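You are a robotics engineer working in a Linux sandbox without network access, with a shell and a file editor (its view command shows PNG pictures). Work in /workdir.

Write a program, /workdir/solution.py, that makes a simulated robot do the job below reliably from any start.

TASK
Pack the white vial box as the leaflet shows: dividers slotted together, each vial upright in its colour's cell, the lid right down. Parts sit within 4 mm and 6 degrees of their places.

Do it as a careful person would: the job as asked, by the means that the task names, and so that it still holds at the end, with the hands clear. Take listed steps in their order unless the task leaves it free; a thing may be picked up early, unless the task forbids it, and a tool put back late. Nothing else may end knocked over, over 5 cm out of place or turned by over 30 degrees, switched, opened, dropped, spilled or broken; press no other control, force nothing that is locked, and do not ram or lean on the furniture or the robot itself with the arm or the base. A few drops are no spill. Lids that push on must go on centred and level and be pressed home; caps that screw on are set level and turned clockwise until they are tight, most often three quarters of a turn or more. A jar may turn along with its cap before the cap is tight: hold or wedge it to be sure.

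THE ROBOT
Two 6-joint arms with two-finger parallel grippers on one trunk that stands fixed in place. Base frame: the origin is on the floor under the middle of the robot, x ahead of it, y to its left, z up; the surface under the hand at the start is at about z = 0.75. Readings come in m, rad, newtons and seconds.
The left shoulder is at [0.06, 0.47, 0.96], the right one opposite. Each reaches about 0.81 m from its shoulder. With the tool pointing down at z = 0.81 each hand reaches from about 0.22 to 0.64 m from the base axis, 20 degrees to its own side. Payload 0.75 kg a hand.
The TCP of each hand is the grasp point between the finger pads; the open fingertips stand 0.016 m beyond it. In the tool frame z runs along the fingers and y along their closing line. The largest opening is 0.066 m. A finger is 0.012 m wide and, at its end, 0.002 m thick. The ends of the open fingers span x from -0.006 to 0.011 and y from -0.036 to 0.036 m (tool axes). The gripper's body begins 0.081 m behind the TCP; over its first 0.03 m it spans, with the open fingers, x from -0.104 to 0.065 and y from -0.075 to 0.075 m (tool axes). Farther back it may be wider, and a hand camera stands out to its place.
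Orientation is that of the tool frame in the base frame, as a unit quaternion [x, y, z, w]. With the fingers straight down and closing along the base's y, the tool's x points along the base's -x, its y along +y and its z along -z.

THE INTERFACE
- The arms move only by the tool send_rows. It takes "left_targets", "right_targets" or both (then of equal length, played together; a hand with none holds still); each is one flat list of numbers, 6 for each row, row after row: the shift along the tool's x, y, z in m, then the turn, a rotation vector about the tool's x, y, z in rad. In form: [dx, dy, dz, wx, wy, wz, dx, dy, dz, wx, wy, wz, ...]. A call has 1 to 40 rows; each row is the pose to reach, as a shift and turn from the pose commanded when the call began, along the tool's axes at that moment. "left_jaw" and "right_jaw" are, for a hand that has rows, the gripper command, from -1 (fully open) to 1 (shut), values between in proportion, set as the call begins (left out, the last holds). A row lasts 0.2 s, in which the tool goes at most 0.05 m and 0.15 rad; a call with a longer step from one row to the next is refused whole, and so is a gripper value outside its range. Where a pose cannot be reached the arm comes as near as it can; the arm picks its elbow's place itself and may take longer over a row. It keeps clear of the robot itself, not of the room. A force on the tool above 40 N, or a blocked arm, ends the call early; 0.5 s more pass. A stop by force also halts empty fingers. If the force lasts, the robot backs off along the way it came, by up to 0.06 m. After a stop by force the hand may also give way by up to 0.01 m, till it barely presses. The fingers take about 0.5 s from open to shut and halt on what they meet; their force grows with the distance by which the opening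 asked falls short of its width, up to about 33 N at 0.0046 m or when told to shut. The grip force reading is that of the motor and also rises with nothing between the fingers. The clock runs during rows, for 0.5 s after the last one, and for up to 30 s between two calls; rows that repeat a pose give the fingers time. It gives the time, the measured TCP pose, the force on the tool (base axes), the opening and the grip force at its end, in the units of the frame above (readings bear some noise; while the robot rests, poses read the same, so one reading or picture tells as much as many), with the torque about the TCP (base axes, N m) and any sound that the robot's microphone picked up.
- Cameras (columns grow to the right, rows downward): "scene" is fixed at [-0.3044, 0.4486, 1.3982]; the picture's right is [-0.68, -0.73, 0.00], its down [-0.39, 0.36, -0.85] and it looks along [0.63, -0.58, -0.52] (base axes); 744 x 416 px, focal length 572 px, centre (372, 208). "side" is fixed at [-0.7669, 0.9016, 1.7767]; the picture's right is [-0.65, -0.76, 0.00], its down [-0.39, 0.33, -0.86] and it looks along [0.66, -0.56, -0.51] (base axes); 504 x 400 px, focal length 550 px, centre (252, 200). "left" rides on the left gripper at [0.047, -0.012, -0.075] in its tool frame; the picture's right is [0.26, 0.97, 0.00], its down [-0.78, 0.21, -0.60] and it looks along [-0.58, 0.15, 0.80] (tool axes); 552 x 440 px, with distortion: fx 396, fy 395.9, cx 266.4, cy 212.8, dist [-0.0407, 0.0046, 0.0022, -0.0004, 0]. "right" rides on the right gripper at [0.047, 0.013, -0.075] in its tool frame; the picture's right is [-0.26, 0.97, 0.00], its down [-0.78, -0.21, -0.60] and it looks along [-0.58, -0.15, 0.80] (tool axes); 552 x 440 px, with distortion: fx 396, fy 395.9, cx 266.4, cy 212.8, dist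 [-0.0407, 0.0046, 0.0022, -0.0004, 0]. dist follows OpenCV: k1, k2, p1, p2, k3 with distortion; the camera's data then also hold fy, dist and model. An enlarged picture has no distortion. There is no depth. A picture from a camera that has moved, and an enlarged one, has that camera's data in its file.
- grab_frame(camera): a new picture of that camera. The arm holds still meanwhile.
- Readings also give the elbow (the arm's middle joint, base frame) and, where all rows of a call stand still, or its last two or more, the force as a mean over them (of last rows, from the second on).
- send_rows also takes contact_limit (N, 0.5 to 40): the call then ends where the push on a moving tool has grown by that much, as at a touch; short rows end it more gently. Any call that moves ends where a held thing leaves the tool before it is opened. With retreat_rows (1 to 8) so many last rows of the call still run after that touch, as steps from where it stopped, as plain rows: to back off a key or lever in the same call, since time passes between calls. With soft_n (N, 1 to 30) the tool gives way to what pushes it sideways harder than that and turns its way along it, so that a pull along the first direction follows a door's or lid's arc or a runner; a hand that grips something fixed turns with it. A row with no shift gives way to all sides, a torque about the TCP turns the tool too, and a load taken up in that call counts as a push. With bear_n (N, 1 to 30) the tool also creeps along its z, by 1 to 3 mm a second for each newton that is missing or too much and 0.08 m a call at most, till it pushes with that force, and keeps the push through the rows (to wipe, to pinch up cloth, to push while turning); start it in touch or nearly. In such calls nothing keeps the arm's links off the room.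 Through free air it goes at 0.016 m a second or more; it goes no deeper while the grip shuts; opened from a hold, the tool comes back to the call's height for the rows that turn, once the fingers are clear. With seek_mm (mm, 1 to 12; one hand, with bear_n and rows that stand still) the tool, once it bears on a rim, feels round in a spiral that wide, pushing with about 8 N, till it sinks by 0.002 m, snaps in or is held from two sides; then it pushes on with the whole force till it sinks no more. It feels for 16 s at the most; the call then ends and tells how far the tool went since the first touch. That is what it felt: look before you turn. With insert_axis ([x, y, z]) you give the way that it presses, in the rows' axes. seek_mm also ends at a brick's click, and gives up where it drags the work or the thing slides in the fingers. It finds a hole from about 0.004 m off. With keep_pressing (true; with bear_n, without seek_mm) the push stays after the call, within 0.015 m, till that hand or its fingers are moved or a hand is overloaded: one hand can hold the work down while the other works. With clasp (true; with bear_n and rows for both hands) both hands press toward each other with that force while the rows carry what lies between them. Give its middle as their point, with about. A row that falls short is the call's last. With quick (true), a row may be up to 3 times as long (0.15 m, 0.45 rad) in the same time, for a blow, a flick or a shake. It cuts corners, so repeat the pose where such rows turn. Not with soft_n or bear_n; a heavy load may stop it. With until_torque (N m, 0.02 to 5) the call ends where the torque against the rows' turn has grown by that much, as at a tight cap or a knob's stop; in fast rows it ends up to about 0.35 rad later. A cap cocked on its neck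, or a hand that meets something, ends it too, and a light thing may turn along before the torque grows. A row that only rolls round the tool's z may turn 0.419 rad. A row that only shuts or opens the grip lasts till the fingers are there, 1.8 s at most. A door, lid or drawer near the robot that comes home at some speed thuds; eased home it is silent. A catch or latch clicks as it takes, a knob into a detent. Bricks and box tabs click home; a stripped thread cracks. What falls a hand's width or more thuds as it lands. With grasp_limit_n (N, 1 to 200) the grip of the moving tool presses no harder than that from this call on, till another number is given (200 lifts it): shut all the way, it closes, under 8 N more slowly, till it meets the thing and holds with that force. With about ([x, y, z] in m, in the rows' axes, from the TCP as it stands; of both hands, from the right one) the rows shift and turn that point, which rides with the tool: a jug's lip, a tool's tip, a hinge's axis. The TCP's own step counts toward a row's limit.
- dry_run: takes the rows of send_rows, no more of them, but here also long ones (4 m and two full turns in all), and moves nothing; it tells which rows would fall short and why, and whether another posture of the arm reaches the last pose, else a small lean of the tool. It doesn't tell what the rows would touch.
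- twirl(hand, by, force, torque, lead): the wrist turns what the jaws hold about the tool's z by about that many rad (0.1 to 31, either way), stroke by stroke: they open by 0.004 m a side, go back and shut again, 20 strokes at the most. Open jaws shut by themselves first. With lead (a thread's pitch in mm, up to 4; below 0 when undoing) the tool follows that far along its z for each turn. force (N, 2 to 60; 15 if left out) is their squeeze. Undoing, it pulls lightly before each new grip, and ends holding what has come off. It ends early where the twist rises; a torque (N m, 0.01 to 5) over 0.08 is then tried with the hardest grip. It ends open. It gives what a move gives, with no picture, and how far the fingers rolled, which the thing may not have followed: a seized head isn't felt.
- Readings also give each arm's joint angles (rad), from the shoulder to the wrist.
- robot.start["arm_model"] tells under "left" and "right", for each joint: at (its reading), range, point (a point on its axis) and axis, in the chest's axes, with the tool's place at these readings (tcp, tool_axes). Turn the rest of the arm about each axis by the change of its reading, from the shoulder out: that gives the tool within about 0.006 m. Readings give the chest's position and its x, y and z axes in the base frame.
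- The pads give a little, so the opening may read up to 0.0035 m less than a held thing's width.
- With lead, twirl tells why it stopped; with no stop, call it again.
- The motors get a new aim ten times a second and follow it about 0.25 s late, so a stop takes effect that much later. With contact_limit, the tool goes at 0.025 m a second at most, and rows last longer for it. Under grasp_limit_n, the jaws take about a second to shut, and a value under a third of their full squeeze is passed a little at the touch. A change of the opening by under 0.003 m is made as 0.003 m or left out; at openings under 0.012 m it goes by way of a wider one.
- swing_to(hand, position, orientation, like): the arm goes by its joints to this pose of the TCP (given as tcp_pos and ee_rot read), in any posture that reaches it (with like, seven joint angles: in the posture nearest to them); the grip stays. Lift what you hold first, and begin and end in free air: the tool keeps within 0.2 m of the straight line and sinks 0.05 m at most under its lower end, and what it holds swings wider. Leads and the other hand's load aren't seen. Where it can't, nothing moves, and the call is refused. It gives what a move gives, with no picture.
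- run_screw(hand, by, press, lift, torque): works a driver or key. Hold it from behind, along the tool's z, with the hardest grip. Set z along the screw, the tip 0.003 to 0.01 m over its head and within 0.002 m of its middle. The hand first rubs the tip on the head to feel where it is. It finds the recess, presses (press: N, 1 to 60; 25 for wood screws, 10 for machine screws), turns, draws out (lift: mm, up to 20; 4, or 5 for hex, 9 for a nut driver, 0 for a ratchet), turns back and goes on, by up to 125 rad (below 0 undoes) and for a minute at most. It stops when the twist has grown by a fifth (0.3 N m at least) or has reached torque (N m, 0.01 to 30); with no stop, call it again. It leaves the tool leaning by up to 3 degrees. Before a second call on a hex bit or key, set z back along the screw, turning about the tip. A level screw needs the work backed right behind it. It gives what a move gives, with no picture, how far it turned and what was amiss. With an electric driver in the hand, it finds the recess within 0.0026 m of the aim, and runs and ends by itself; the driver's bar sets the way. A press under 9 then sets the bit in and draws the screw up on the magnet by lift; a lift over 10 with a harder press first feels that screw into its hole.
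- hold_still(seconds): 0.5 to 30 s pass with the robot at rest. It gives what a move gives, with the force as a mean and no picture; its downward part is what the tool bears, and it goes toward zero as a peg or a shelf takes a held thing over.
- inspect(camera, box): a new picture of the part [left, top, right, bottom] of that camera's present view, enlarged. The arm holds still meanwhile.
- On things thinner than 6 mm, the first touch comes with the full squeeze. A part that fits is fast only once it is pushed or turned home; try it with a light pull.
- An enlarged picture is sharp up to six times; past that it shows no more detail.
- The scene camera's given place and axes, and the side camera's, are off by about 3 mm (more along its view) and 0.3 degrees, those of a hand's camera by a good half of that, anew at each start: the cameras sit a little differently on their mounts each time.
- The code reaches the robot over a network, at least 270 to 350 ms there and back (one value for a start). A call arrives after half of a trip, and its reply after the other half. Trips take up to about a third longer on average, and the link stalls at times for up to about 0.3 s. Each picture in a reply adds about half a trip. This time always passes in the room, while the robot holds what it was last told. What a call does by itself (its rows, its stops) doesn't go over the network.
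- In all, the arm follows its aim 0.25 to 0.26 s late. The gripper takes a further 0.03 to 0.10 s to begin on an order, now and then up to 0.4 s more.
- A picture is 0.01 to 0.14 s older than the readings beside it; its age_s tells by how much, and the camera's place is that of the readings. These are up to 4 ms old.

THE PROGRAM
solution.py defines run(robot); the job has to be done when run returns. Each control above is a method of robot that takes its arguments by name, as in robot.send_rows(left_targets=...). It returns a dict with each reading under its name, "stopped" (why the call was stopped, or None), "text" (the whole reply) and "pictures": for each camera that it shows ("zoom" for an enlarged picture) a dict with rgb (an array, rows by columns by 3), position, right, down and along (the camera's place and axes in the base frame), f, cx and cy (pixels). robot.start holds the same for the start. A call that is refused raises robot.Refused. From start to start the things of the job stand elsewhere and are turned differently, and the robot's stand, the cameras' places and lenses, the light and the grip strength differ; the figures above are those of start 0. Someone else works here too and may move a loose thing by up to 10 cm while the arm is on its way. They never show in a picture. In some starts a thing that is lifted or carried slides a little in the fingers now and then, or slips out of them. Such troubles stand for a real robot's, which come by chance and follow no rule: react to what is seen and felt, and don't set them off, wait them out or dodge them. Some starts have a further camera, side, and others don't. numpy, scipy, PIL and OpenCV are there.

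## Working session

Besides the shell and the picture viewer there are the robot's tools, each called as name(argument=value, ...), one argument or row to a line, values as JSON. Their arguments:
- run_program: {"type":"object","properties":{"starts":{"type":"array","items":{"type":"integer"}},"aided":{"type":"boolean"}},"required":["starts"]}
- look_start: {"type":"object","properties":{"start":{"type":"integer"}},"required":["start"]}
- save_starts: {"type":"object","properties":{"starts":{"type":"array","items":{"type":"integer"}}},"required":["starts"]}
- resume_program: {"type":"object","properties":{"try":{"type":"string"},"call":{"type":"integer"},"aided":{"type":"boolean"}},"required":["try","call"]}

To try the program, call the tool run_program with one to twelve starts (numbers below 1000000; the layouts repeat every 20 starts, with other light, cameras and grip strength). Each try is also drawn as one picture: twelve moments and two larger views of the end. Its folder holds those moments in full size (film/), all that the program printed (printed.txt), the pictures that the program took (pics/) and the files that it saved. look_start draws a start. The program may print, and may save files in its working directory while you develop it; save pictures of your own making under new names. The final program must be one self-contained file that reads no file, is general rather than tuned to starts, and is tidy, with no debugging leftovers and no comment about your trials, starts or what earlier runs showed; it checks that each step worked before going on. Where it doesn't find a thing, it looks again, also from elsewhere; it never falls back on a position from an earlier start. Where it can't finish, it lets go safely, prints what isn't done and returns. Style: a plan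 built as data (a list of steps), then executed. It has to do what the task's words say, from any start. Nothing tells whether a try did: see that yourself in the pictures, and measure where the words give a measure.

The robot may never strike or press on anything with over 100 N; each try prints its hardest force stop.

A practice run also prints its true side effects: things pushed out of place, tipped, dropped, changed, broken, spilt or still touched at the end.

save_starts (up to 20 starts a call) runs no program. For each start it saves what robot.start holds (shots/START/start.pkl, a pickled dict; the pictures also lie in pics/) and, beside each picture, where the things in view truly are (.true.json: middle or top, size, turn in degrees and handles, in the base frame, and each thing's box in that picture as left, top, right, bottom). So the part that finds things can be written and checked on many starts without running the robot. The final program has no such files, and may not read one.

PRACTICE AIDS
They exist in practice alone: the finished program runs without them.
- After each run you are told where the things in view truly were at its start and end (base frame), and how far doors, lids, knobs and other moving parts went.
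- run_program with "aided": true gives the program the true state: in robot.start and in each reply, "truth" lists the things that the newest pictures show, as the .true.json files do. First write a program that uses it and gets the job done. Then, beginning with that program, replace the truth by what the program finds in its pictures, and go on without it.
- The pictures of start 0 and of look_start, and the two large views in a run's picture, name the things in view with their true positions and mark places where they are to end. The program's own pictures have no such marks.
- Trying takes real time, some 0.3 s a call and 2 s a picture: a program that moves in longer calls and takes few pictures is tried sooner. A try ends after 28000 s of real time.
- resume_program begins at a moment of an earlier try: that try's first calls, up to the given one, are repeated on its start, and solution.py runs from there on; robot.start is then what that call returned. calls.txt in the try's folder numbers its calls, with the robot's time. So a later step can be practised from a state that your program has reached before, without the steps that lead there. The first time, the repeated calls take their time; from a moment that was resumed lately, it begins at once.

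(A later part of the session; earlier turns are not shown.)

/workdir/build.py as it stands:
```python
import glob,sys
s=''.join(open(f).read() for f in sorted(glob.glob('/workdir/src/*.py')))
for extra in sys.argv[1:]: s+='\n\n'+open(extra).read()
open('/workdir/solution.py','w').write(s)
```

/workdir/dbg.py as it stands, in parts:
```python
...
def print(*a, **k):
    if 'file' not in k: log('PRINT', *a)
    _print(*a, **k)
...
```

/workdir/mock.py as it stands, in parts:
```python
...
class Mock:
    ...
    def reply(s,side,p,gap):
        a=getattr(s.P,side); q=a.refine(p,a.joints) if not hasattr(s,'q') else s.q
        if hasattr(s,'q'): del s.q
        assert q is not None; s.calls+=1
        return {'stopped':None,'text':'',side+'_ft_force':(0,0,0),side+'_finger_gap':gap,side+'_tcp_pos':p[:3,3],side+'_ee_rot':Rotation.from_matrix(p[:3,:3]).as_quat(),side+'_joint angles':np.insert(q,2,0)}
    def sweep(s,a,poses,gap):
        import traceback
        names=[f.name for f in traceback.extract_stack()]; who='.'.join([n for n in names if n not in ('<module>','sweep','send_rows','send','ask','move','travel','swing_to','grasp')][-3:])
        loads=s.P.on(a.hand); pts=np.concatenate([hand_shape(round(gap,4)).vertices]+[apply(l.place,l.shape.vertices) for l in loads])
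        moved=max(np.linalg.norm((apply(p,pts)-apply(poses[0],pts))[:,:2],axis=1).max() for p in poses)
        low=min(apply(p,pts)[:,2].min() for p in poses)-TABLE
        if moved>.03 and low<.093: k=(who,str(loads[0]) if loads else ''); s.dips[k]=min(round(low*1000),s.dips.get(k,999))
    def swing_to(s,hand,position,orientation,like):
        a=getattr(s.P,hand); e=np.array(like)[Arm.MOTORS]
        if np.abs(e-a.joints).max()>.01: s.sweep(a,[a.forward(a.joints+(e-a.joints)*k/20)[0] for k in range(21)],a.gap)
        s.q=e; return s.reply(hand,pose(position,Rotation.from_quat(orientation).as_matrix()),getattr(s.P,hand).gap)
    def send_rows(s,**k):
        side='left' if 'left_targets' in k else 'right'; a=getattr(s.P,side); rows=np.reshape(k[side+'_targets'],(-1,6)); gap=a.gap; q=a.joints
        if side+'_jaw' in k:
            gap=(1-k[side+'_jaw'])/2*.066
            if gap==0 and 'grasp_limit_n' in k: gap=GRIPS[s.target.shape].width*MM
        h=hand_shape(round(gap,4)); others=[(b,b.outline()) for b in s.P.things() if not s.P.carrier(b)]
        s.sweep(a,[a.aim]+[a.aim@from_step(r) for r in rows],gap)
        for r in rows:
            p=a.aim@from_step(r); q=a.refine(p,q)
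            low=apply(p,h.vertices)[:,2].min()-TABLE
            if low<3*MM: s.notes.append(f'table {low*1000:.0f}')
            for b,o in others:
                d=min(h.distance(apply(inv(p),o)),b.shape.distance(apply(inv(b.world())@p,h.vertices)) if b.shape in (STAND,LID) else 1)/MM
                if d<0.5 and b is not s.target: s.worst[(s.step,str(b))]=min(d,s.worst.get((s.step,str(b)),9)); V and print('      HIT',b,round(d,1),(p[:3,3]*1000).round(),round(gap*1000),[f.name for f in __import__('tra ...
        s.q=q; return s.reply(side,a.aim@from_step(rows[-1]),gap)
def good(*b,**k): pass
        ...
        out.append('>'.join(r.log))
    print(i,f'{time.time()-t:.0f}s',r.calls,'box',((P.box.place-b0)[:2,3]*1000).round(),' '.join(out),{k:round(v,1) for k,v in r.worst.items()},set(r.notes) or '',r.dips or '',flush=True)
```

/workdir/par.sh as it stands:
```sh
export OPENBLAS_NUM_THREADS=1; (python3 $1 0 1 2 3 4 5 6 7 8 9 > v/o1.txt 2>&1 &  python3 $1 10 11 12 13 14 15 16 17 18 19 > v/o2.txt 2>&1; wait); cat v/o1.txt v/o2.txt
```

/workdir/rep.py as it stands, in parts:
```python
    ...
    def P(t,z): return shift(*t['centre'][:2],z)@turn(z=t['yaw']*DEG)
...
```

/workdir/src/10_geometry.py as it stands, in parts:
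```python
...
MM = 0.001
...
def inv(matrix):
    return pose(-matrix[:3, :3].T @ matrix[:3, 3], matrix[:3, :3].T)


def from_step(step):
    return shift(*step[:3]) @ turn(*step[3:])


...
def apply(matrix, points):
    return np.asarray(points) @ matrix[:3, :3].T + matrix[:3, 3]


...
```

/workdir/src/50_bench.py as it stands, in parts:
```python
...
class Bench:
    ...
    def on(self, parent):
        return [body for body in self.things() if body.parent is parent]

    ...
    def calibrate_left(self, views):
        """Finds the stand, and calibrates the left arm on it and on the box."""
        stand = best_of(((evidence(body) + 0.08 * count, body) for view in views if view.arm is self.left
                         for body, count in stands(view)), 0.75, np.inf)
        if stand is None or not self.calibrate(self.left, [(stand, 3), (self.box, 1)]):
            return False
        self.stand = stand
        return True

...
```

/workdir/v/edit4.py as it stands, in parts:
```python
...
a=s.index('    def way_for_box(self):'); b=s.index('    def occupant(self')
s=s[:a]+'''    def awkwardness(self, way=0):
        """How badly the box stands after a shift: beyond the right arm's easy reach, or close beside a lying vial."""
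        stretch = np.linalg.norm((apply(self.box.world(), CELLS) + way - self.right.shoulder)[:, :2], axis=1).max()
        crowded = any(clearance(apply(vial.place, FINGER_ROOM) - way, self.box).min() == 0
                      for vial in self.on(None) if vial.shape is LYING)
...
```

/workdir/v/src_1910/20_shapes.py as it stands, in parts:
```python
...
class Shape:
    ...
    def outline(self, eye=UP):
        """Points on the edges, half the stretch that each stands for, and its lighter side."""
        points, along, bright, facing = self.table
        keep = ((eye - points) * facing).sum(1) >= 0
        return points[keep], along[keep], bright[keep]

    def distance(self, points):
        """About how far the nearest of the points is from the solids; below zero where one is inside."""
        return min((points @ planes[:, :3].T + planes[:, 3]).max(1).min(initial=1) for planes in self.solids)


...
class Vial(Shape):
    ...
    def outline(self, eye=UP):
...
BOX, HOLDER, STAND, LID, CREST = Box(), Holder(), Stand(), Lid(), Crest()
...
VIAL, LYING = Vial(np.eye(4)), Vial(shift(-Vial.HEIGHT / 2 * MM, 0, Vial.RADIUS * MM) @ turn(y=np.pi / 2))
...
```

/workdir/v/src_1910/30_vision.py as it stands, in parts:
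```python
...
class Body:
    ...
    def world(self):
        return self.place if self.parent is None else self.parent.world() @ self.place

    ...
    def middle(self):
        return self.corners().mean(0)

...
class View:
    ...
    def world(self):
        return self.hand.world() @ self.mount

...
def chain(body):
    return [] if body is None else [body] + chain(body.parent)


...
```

```bash
cd /workdir && python3 - <<'E'
s=open('mock.py').read()
s=s.replace("""        s.q=q; return s.reply(side,a.aim@from_step(rows[-1]),gap)""","""        import traceback
        names=[f.name for f in traceback.extract_stack()]
        for l in s.P.on(a.hand):
            if 'enter' in names or names[-5:-3]==['pack_vial','descend'] or 'close_box' in names[-6:] and 'descend' in names or 'square_dividers' in names: continue
            pts=np.concatenate([l.shape.outline()[0],l.shape.vertices])
            for r in rows:
                p=a.aim@from_step(r)@l.place
                for b,o in others:
                    if l in chain(b) or b.shape is HOLDER or (b.shape is STAND and l.shape is VIAL and ('pick' in names)) or np.linalg.norm(b.middle()-p[:3,3])>.2: continue
                    d=min(b.shape.distance(apply(inv(b.world())@p,pts)),l.shape.distance(apply(inv(p),o)))/MM
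                    if d<5: k=('LOAD',s.step,str(b),'.'.join(names[-6:-3])); s.worst[k]=min(d,s.worst.get(k,9))
        s.q=q; return s.reply(side,a.aim@from_step(rows[-1]),gap)""")
open('mock.py','w').write(s)
E
sed -i "s/{k:round(v,1) for k,v in r.worst.items()}/{k:round(float(v),1) for k,v in r.worst.items()}/" mock.py
time bash par.sh mock.py | sed 's/eye.*box \[[^]]*\]//; s/l0>r0/./g; s/(.set_divider.enter., .the divider.): 45//' | cut -c1-520
```

```text
0 25s 450 box [-6. -6.]  r0 r0 r0 r0 . . . . r0 . . .  r0  {('LOAD', 'red vial 1', 'the box', 'descend.<lambda>.glide'): 1.4, ('LOAD', 'red vial 1', 'the divider', 'descend.<lambda>.glide'): 1.4, ('LOAD', 'red vial 2', 'the box', 'descend.<lambda>.glide'): 1.4, ('LOAD', 'red vial 2', 'the divider', 'descend.<lambda>.glide'): 1.4, ('LOAD', 'yellow vial 1', 'the box', 'descend.<lambda>.glide'): 1.4, ('LOAD', 'yellow vial 1', 'the divider', 'descend.<lambda>.glide'): 1.4, ('LOAD', 'yellow vial 2', 'the box', 'descend.
1 25s 451 box [-7. -5.]  r0 r0 r0 r0 . . . . r0 . . .  r0  {('LOAD', 'red vial 1', 'the box', 'descend.<lambda>.glide'): 1.4, ('LOAD', 'red vial 1', 'the divider', 'descend.<lambda>.glide'): 1.4, ('LOAD', 'red vial 2', 'the box', 'descend.<lambda>.glide'): 1.4, ('LOAD', 'red vial 2', 'the divider', 'descend.<lambda>.glide'): 1.4, ('LOAD', 'yellow vial 1', 'the box', 'descend.<lambda>.glide'): 1.4, ('LOAD', 'yellow vial 1', 'the divider', 'descend.<lambda>.glide'): 1.4, ('LOAD', 'yellow vial 2', 'the box', 'descend.
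2 22s 429 box [-7. -5.]  r0 r0 r0 r0 . . r0 . r0 . . .  r0  {('LOAD', 'red vial 1', 'the box', 'descend.<lambda>.glide'): 1.4, ('LOAD', 'red vial 1', 'the divider', 'descend.<lambda>.glide'): 1.4, ('LOAD', 'red vial 2', 'the box', 'descend.<lambda>.glide'): 1.4, ('LOAD', 'red vial 2', 'the divider', 'descend.<lambda>.glide'): 1.4, ('LOAD', 'yellow vial 1', 'the box', 'descend.<lambda>.glide'): 1.4, ('LOAD', 'yellow vial 1', 'the divider', 'descend.<lambda>.glide'): 1.4, ('LOAD', 'yellow vial 2', 'the box', 'descend
3 23s 460 box [-50. -32.] r0 r0 r0 r0 r0 . . r0 . r12>r0 . . .  r0  {('LOAD', 'red vial 1', 'the box', 'descend.<lambda>.glide'): 1.4, ('LOAD', 'red vial 1', 'the divider', 'descend.<lambda>.glide'): 1.4, ('LOAD', 'red vial 2', 'the box', 'descend.<lambda>.glide'): 1.4, ('LOAD', 'red vial 2', 'the divider', 'descend.<lambda>.glide'): 1.4, ('LOAD', 'yellow vial 1', 'the red vial', 'descend.<lambda>.glide'): 5.0, ('LOAD', 'yellow vial 1', 'the box', 'descend.<lambda>.glide'): 1.4, ('LOAD', 'yellow vial 1', 'the divid
4 26s 481 box [-41. -19.] r0 r0 r0 r0 r0 . . r12>r0 . . . . .  r0  {('LOAD', 'red vial 1', 'the box', 'descend.<lambda>.glide'): 1.4, ('LOAD', 'red vial 1', 'the divider', 'descend.<lambda>.glide'): 1.4, ('LOAD', 'red vial 2', 'the box', 'descend.<lambda>.glide'): 1.4, ('LOAD', 'red vial 2', 'the divider', 'descend.<lambda>.glide'): 1.4, ('LOAD', 'yellow vial 1', 'the box', 'descend.<lambda>.glide'): 1.4, ('LOAD', 'yellow vial 1', 'the divider', 'descend.<lambda>.glide'): 1.4, ('LOAD', 'yellow vial 2', 'the box', '
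5 27s 445 box [-8. -3.]  r0 r0 r0 r0 r12>r0 . r0 . r0 . . r24>r0  r24>r0  {('LOAD', 'red vial 1', 'the box', 'descend.<lambda>.glide'): 1.4, ('LOAD', 'red vial 1', 'the divider', 'descend.<lambda>.glide'): 1.4, ('LOAD', 'red vial 2', 'the box', 'descend.<lambda>.glide'): 1.4, ('LOAD', 'red vial 2', 'the divider', 'descend.<lambda>.glide'): 1.4, ('LOAD', 'yellow vial 1', 'the box', 'descend.<lambda>.glide'): 1.4, ('LOAD', 'yellow vial 1', 'the divider', 'descend.<lambda>.glide'): 1.4, ('LOAD', 'yellow vial 2', 'the 
6 28s 501 box [-17. -15.] r0 r0 r0 r0 r0 . . . . . r12>r0 . .  r24>r0  {('LOAD', 'red vial 1', 'the box', 'descend.<lambda>.glide'): 1.4, ('LOAD', 'red vial 1', 'the divider', 'descend.<lambda>.glide'): 1.4, ('LOAD', 'red vial 2', 'the box', 'descend.<lambda>.glide'): 1.4, ('LOAD', 'red vial 2', 'the divider', 'descend.<lambda>.glide'): 1.4, ('LOAD', 'yellow vial 1', 'the box', 'descend.<lambda>.glide'): 1.4, ('LOAD', 'yellow vial 1', 'the divider', 'descend.<lambda>.glide'): 1.4, ('LOAD', 'yellow vial 2', 'the box
7 24s 481 box [-18. -34.] r0 r0 r0 r0 r0 . . . . r12>r0 . . .  r0  {('LOAD', 'red vial 1', 'the box', 'descend.<lambda>.glide'): 1.4, ('LOAD', 'red vial 1', 'the divider', 'descend.<lambda>.glide'): 1.4, ('LOAD', 'red vial 2', 'the box', 'descend.<lambda>.glide'): 1.4, ('LOAD', 'red vial 2', 'the divider', 'descend.<lambda>.glide'): 1.4, ('LOAD', 'yellow vial 1', 'the box', 'descend.<lambda>.glide'): 1.4, ('LOAD', 'yellow vial 1', 'the divider', 'descend.<lambda>.glide'): 1.4, ('LOAD', 'yellow vial 2', 'the box', '
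8 23s 426 box [-8. -3.]  r0 r0 r0 r0 r12>r0 .>(see 19) r0 . r0 . . r24>r0  r0  {('LOAD', 'red vial 1', 'the box', 'descend.<lambda>.glide'): 1.4, ('LOAD', 'red vial 1', 'the divider', 'descend.<lambda>.glide'): 1.4, ('LOAD', 'red vial 2', 'the box', 'descend.<lambda>.glide'): 1.4, ('LOAD', 'red vial 2', 'the divider', 'descend.<lambda>.glide'): 1.4, ('LOAD', 'yellow vial 1', 'the box', 'descend.<lambda>.glide'): 1.4, ('LOAD', 'yellow vial 1', 'the divider', 'descend.<lambda>.glide'): 1.4, ('LOAD', 'yellow vial 2', 
9 24s 463 box [-31.  -8.] r0 r0 r0 r0 r0 . . . . r0 . . .  r0  {('LOAD', 'red vial 1', 'the box', 'descend.<lambda>.glide'): 1.4, ('LOAD', 'red vial 1', 'the divider', 'descend.<lambda>.glide'): 1.4, ('LOAD', 'red vial 2', 'the box', 'descend.<lambda>.glide'): 1.4, ('LOAD', 'red vial 2', 'the divider', 'descend.<lambda>.glide'): 1.4, ('LOAD', 'yellow vial 1', 'the box', 'descend.<lambda>.glide'): 1.4, ('LOAD', 'yellow vial 1', 'the divider', 'descend.<lambda>.glide'): 1.4, ('LOAD', 'yellow vial 2', 'the box', 'desc
10 24s 483 box [-91. -49.] r0 r0 r0 r0 r0 . . . . . . . .  r0  {('LOAD', 'red vial 1', 'the box', 'descend.<lambda>.glide'): 1.4, ('LOAD', 'red vial 1', 'the divider', 'descend.<lambda>.glide'): 1.4, ('LOAD', 'red vial 2', 'the box', 'descend.<lambda>.glide'): 1.4, ('LOAD', 'red vial 2', 'the divider', 'descend.<lambda>.glide'): 1.4, ('LOAD', 'yellow vial 1', 'the box', 'descend.<lambda>.glide'): 1.4, ('LOAD', 'yellow vial 1', 'the divider', 'descend.<lambda>.glide'): 1.4, ('LOAD', 'yellow vial 2', 'the box', 'desc
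11 27s 505 box [-180.  -41.] r24 r0 r0 r0 r0 . . . . . . . .  r24>r0  {('LOAD', 'red vial 1', 'the box', 'descend.<lambda>.glide'): 1.4, ('LOAD', 'red vial 1', 'the divider', 'descend.<lambda>.glide'): 1.4, ('LOAD', 'red vial 2', 'the box', 'descend.<lambda>.glide'): 1.4, ('LOAD', 'red vial 2', 'the divider', 'descend.<lambda>.glide'): 1.4, ('LOAD', 'yellow vial 1', 'the red vial', 'descend.<lambda>.glide'): 4.9, ('LOAD', 'yellow vial 1', 'the box', 'descend.<lambda>.glide'): 1.4, ('LOAD', 'yellow vial 1', 'the div
12 23s 463 box [-59. -42.] r0 r0 r0 r0 r0 . . . . r0 . . .  r0  {('LOAD', 'red vial 1', 'the box', 'descend.<lambda>.glide'): 1.4, ('LOAD', 'red vial 1', 'the divider', 'descend.<lambda>.glide'): 1.4, ('LOAD', 'red vial 2', 'the box', 'descend.<lambda>.glide'): 1.4, ('LOAD', 'red vial 2', 'the divider', 'descend.<lambda>.glide'): 1.4, ('LOAD', 'yellow vial 1', 'the box', 'descend.<lambda>.glide'): 1.4, ('LOAD', 'yellow vial 1', 'the divider', 'descend.<lambda>.glide'): 1.4, ('LOAD', 'yellow vial 2', 'the box', 'des
13 25s 462 box [-38. -24.] r0 r0 r0 r0 r0 . . . . r0 . . .  r0  {('LOAD', 'red vial 1', 'the box', 'descend.<lambda>.glide'): 1.4, ('LOAD', 'red vial 1', 'the divider', 'descend.<lambda>.glide'): 1.4, ('LOAD', 'red vial 2', 'the box', 'descend.<lambda>.glide'): 1.4, ('LOAD', 'red vial 2', 'the divider', 'descend.<lambda>.glide'): 1.4, ('LOAD', 'yellow vial 1', 'the box', 'descend.<lambda>.glide'): 1.4, ('LOAD', 'yellow vial 1', 'the divider', 'descend.<lambda>.glide'): 1.4, ('LOAD', 'yellow vial 2', 'the box', 'des
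14 26s 450 box [-9. -3.]  r0 r0 r0 r0 . . . . r0 . . .  r0  {('LOAD', 'red vial 1', 'the box', 'descend.<lambda>.glide'): 1.4, ('LOAD', 'red vial 1', 'the divider', 'descend.<lambda>.glide'): 1.4, ('LOAD', 'red vial 2', 'the box', 'descend.<lambda>.glide'): 1.4, ('LOAD', 'red vial 2', 'the divider', 'descend.<lambda>.glide'): 1.4, ('LOAD', 'yellow vial 1', 'the box', 'descend.<lambda>.glide'): 1.4, ('LOAD', 'yellow vial 1', 'the divider', 'descend.<lambda>.glide'): 1.4, ('LOAD', 'yellow vial 2', 'the box', 'descend
15 26s 467 box [-5. -6.]  r0 r0 r0 r0 . . . r12>r0 r12>r0 . . .  r0  {('LOAD', 'red vial 1', 'the box', 'descend.<lambda>.glide'): 1.4, ('LOAD', 'red vial 1', 'the divider', 'descend.<lambda>.glide'): 1.4, ('LOAD', 'red vial 2', 'the box', 'descend.<lambda>.glide'): 1.4, ('LOAD', 'red vial 2', 'the divider', 'descend.<lambda>.glide'): 1.4, ('LOAD', 'yellow vial 1', 'the box', 'descend.<lambda>.glide'): 1.4, ('LOAD', 'yellow vial 1', 'the divider', 'descend.<lambda>.glide'): 1.4, ('LOAD', 'yellow vial 2', 'the box',
16 23s 461 box [-67. -35.] r0 r0 r0 r0 r0 . . . . r0 . . .  r0  {('LOAD', 'red vial 1', 'the box', 'descend.<lambda>.glide'): 1.4, ('LOAD', 'red vial 1', 'the divider', 'descend.<lambda>.glide'): 1.4, ('LOAD', 'red vial 2', 'the box', 'descend.<lambda>.glide'): 1.4, ('LOAD', 'red vial 2', 'the divider', 'descend.<lambda>.glide'): 1.4, ('LOAD', 'yellow vial 1', 'the box', 'descend.<lambda>.glide'): 1.4, ('LOAD', 'yellow vial 1', 'the divider', 'descend.<lambda>.glide'): 1.4, ('LOAD', 'yellow vial 2', 'the box', 'des
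17 27s 484 box [-58. -53.] r0 r0 r0 r0 r0 . . . . . . . .  r0  {('LOAD', 'red vial 1', 'the box', 'descend.<lambda>.glide'): 1.4, ('LOAD', 'red vial 1', 'the divider', 'descend.<lambda>.glide'): 1.4, ('LOAD', 'red vial 2', 'the box', 'descend.<lambda>.glide'): 1.4, ('LOAD', 'red vial 2', 'the divider', 'descend.<lambda>.glide'): 1.4, ('LOAD', 'yellow vial 1', 'the box', 'descend.<lambda>.glide'): 1.4, ('LOAD', 'yellow vial 1', 'the divider', 'descend.<lambda>.glide'): 1.4, ('LOAD', 'yellow vial 2', 'the box', 'desc
18 24s 449 box [-9. -2.]  r0 r0 r0 r0 . . r12>r0 . r0 . . .  r0  {('LOAD', 'red vial 1', 'the box', 'descend.<lambda>.glide'): 1.4, ('LOAD', 'red vial 1', 'the divider', 'descend.<lambda>.glide'): 1.4, ('LOAD', 'red vial 2', 'the box', 'descend.<lambda>.glide'): 1.4, ('LOAD', 'red vial 2', 'the divider', 'descend.<lambda>.glide'): 1.4, ('LOAD', 'yellow vial 1', 'the box', 'descend.<lambda>.glide'): 1.4, ('LOAD', 'yellow vial 1', 'the divider', 'descend.<lambda>.glide'): 1.4, ('LOAD', 'yellow vial 2', 'the box', 'de
19 32s 491 box [-8. -4.]  r0 r0 r0 r0 . . . . r0>r45>r0 . . .  r0>(see 15)  {('LOAD', 'red vial 1', 'the box', 'descend.<lambda>.glide'): 1.4, ('LOAD', 'red vial 1', 'the divider', 'descend.<lambda>.glide'): 1.4, ('LOAD', 'red vial 2', 'the box', 'descend.<lambda>.glide'): 1.4, ('LOAD', 'red vial 2', 'the divider', 'descend.<lambda>.glide'): 1.4, ('LOAD', 'yellow vial 1', 'the box', 'descend.<lambda>.glide'): 1.4, ('LOAD', 'yellow vial 1', 'the divider', 'descend.<lambda>.glide'): 1.4, ('LOAD', 'yellow vial 2', 'th
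real	4m18.512s
user	8m22.308s
sys	0m0.888s
```

```bash
cd /workdir && python3 - <<'E'
import re
for l in open('v/o1.txt').read().splitlines()+open('v/o2.txt').read().splitlines():
    m=re.findall(r"\('LOAD', '([^']*)', '([^']*)', '([^']*)'\): (-?[\d.]+)",l)
    m=[x for x in m if not (x[2].startswith('descend') and (float(x[3])>=1.3 or x[0]=='lid' and x[1]!='the stand'))]
    print(l.split()[0],m[:6])
s=open('mock.py').read()
s=s.replace("""names[-5:-3]==['pack_vial','descend'] or 'close_box' in names[-6:] and 'descend' in names""","""('descend' in names and names[names.index('descend')-1] in ('pack_vial','close_box'))""")
s=s.replace("""k=('LOAD',s.step,str(b),'.'.join(names[-6:-3]))""","""k=('LOAD',str(l)[4:],str(b)[4:],names[-5])""")
open('mock.py','w').write(s)
E
```

```text
0 [('lid', 'the red vial', 'settle.<lambda>.glide', '2.9'), ('lid', 'the yellow vial', 'settle.<lambda>.glide', '2.9'), ('lid', 'the green vial', 'settle.<lambda>.glide', '2.9'), ('lid', 'the blue vial', 'settle.<lambda>.glide', '2.9')]
1 [('lid', 'the red vial', 'settle.<lambda>.glide', '2.9'), ('lid', 'the yellow vial', 'settle.<lambda>.glide', '2.9'), ('lid', 'the green vial', 'settle.<lambda>.glide', '2.9'), ('lid', 'the blue vial', 'settle.<lambda>.glide', '2.9')]
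2 [('lid', 'the red vial', 'settle.<lambda>.glide', '2.9'), ('lid', 'the yellow vial', 'settle.<lambda>.glide', '2.9'), ('lid', 'the green vial', 'settle.<lambda>.glide', '2.9'), ('lid', 'the blue vial', 'settle.<lambda>.glide', '2.9')]
3 [('lid', 'the red vial', 'settle.<lambda>.glide', '2.9'), ('lid', 'the yellow vial', 'settle.<lambda>.glide', '2.9'), ('lid', 'the green vial', 'settle.<lambda>.glide', '2.9'), ('lid', 'the blue vial', 'settle.<lambda>.glide', '2.9')]
4 [('lid', 'the red vial', 'settle.<lambda>.glide', '2.9'), ('lid', 'the yellow vial', 'settle.<lambda>.glide', '2.9'), ('lid', 'the green vial', 'settle.<lambda>.glide', '2.9'), ('lid', 'the blue vial', 'settle.<lambda>.glide', '2.9')]
5 [('lid', 'the red vial', 'settle.<lambda>.glide', '2.9'), ('lid', 'the yellow vial', 'settle.<lambda>.glide', '2.9'), ('lid', 'the green vial', 'settle.<lambda>.glide', '2.9'), ('lid', 'the blue vial', 'settle.<lambda>.glide', '2.9')]
6 [('lid', 'the red vial', 'settle.<lambda>.glide', '2.9'), ('lid', 'the yellow vial', 'settle.<lambda>.glide', '2.9'), ('lid', 'the green vial', 'settle.<lambda>.glide', '2.9'), ('lid', 'the blue vial', 'settle.<lambda>.glide', '2.9')]
7 [('lid', 'the red vial', 'settle.<lambda>.glide', '2.9'), ('lid', 'the yellow vial', 'settle.<lambda>.glide', '2.9'), ('lid', 'the green vial', 'settle.<lambda>.glide', '2.9'), ('lid', 'the blue vial', 'settle.<lambda>.glide', '2.9')]
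8 [('lid', 'the red vial', 'settle.<lambda>.glide', '2.9'), ('lid', 'the yellow vial', 'settle.<lambda>.glide', '2.9'), ('lid', 'the green vial', 'settle.<lambda>.glide', '2.9'), ('lid', 'the blue vial', 'settle.<lambda>.glide', '2.9')]
9 [('lid', 'the red vial', 'settle.<lambda>.glide', '2.9'), ('lid', 'the yellow vial', 'settle.<lambda>.glide', '2.9'), ('lid', 'the green vial', 'settle.<lambda>.glide', '2.9'), ('lid', 'the blue vial', 'settle.<lambda>.glide', '2.9')]
10 [('lid', 'the red vial', 'settle.<lambda>.glide', '2.9'), ('lid', 'the yellow vial', 'settle.<lambda>.glide', '2.9'), ('lid', 'the green vial', 'settle.<lambda>.glide', '2.9'), ('lid', 'the blue vial', 'settle.<lambda>.glide', '2.9')]
11 [('lid', 'the red vial', 'settle.<lambda>.glide', '2.9'), ('lid', 'the yellow vial', 'settle.<lambda>.glide', '2.9'), ('lid', 'the green vial', 'settle.<lambda>.glide', '2.9'), ('lid', 'the blue vial', 'settle.<lambda>.glide', '2.9')]
12 [('lid', 'the red vial', 'settle.<lambda>.glide', '2.9'), ('lid', 'the yellow vial', 'settle.<lambda>.glide', '2.9'), ('lid', 'the green vial', 'settle.<lambda>.glide', '2.9'), ('lid', 'the blue vial', 'settle.<lambda>.glide', '2.9')]
13 [('lid', 'the red vial', 'settle.<lambda>.glide', '2.9'), ('lid', 'the yellow vial', 'settle.<lambda>.glide', '2.9'), ('lid', 'the green vial', 'settle.<lambda>.glide', '2.9'), ('lid', 'the blue vial', 'settle.<lambda>.glide', '2.9')]
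14 [('lid', 'the red vial', 'settle.<lambda>.glide', '2.9'), ('lid', 'the yellow vial', 'settle.<lambda>.glide', '2.9'), ('lid', 'the green vial', 'settle.<lambda>.glide', '2.9'), ('lid', 'the blue vial', 'settle.<lambda>.glide', '2.9')]
15 [('lid', 'the red vial', 'settle.<lambda>.glide', '2.9'), ('lid', 'the yellow vial', 'settle.<lambda>.glide', '2.9'), ('lid', 'the green vial', 'settle.<lambda>.glide', '2.9'), ('lid', 'the blue vial', 'settle.<lambda>.glide', '2.9')]
16 [('lid', 'the red vial', 'settle.<lambda>.glide', '2.9'), ('lid', 'the yellow vial', 'settle.<lambda>.glide', '2.9'), ('lid', 'the green vial', 'settle.<lambda>.glide', '2.9'), ('lid', 'the blue vial', 'settle.<lambda>.glide', '2.9')]
17 [('lid', 'the red vial', 'settle.<lambda>.glide', '2.9'), ('lid', 'the yellow vial', 'settle.<lambda>.glide', '2.9'), ('lid', 'the green vial', 'settle.<lambda>.glide', '2.9'), ('lid', 'the blue vial', 'settle.<lambda>.glide', '2.9')]
18 [('lid', 'the red vial', 'settle.<lambda>.glide', '2.9'), ('lid', 'the yellow vial', 'settle.<lambda>.glide', '2.9'), ('lid', 'the green vial', 'settle.<lambda>.glide', '2.9'), ('lid', 'the blue vial', 'settle.<lambda>.glide', '2.9')]
19 [('yellow vial 2', 'the green vial', 'descend.<lambda>.glide', '0.8'), ('green vial 1', 'the box', 'take_vial.pick.move', '-3.1'), ('green vial 1', 'the divider', 'take_vial.pick.move', '-0.7'), ('green vial 1', 'the yellow vial', 'take_vial.pick.move', '0.7'), ('green vial 1', 'the box', 'pick.rise.move', '-3.1'), ('green vial 1', 'the divider', 'pick.rise.move', '-0.2')]
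```

```bash
cd /workdir && python3 - <<'E'
s=open('mock.py').read()
s=s.replace("if d<5: k=","if d<(2.5 if l.shape is LID and 'close_box' in names and 'put' not in names else 5): k=")
s=s.replace("if moved>.03 and low<.093:","if moved>.03 and low<.093 and 'enter' not in who and 'settle' not in who and not who.endswith('draw_box_near'):")
open('mock.py','w').write(s)
E
export OPENBLAS_NUM_THREADS=1; (timeout 560 python3 mockg.py $(seq 200 215) > v/o1.txt 2>&1 & timeout 560 python3 mockg.py $(seq 1200 1212) > v/o2.txt 2>&1; wait); cat v/o1.txt v/o2.txt | sed 's/  */ /g' | cut -c1-380
```

```text
200 [0.39 0.19] 24s box [-79. -13.] 0.512 , , , , , . . . . . . . . , 
201 [0.44 0.14] 23s box [-47. -44.] 0.511 , , , , , . . . l24>, . . . . , 
202 [0.34 0.14] 20s box [-8. -4.] 0.511 , , , , . . , . , . . . ,>(see 15) 
203 [0.39 0.14] 22s box [-17. -14.] 0.513 , , , , , . . . l12>, , . . . ,>(see 19) 
204 [0.39 0.24] 22s box [-142. -27.] 0.516 , , , , , . . . . . . . .>(see 18) , 
205 [0.44 0.09] 26s box [-28. -12.] 0.515 , , , , , . . . l24>, . r24>, . l24>, , 
206 [0.44 0.14] 25s box [-46. -36.] 0.512 , , , , , . . . l24>, . . . . r24>,>(see 19) 
207 [0.34 0.14] 24s box [-7. -5.] 0.503 , , , , . . . . r12>, . . . , 
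208 [0.44 0.19] 23s box [-136. -16.] 0.512 , , , , , . . . . , . . . , 
209 [0.34 0.19] 23s box [-11. 1.] 0.528 , , , , . . . . r12>, . . . , 
210 [0.39 0.19] 23s box [-71. -38.] 0.518 , , , , , . . . . . . . . , 
211 [0.34 0.14] 22s box [-8. -4.] 0.504 , , , , . . . r12>, , . . . , 
212 [0.39 0.14] 25s box [-40. -30.] 0.513 , , , , , . . . . . . . . , 
213 [0.39 0.19] 26s box [-49. -42.] 0.512 , , , , , . . . . . . . . r24>, 
214 [0.34 0.14] 23s box [-9. -2.] 0.523 , , , , . . . . , . . . , 
215 [0.44 0.04] 29s box [-8. -3.] 0.499 , , , , r24>, l24>,>(see 18) . r24>, , l12>, . l24>, r24>, 
1200 [0.39 0.04] LY green [-123. -58.] -125 26s box [-6. -6.] 0.474 , , , , r12>, . r12>, . , ,>r45>, . r24>, , {('green vial 2', 'the red vial'): -1.6} 
1201 [0.34 0.09] LY green [-97. -37.] 81 31s box [-8. -3.] 0.464 , , , , . . . r24>, . ,>r45>, , . , 
1202 [0.34 0.14] LY green [ -94. -157.] -136 33s box [-6. -5.] 0.489 , , , , . . . r12>, . r12>r45>, . . , {'table 3'} 
1203 [0.34 0.19] LY yellow [-102. -177.] 72 35s box [-49. -23.] 0.524 , , , , , . .>(see 19) . ,>r45>, . . . . , 
1204 [0.39 0.09] LY green [-108. -61.] 121 28s box [-6. -6.] 0.494 , , , , . . . r24>, ,>r45>, . . . , {('green vial 1', 'the yellow vial'): -0.7} 
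1205 [0.39 0.09] LY green [ -88. -130.] -132 23s box [-6. -5.] 0.483 , , , , . . , . ,>r45>, . . . , {('LOAD', 'green vial', 'vial stand', 'pick'): 2.8, ('green vial 1', 'the yellow vial'): -2.9} 
1206 [0.34 0.24] LY green [-66. 115.] -113 27s box [-92. -57.] 0.518 , , , , , . . . . . l12>l45>, . . , {('LOAD', 'green vial', 'vial stand', 'pick'): 0.3} {'table 3'} 
1207 [0.34 0.14] LY yellow [ -44. -184.] 37 34s box [-10. 2.] 0.497 , , , , . . ,>r45>, . r12>, . . . , 
1208 [0.34 0.19] LY green [-83. 196.] 48 29s box [-76. -16.] 0.512 , , , , , . . . . . l12>l45>, . . , {'table 3'} 
1209 [0.34 0.09] LY green [ -97. -247.] 66 36s box [-10. 1.] 0.462 , , , , . . . r24>, . ,>r45>, . . ,>(see 18) {('green vial 2', 'the box'): -1.4} 
1210 [0.34 0.14] LY green [-95. 133.] -99 40s box [-11. 1.] 0.524 , , , , . . . . , l0>l45>, . . , 
1211 [0.34 0.24] LY green [-86. 154.] -41 34s box [ -6. -26.] 0.554 , , , , , . . , . , l0>l45>, . . , 
1212 [0.34 0.19] LY green [ -86. -194.] -89 27s box [ -7. -25.] 0.513 , , , , , . . . . . ,>r45>, . . , 
```

```bash
cd /workdir && python3 build.py dbg.py && python3 -c "import ast;ast.parse(open('solution.py').read())" && awk 'length>120' src/*.py | wc -l
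```

```text
0
```

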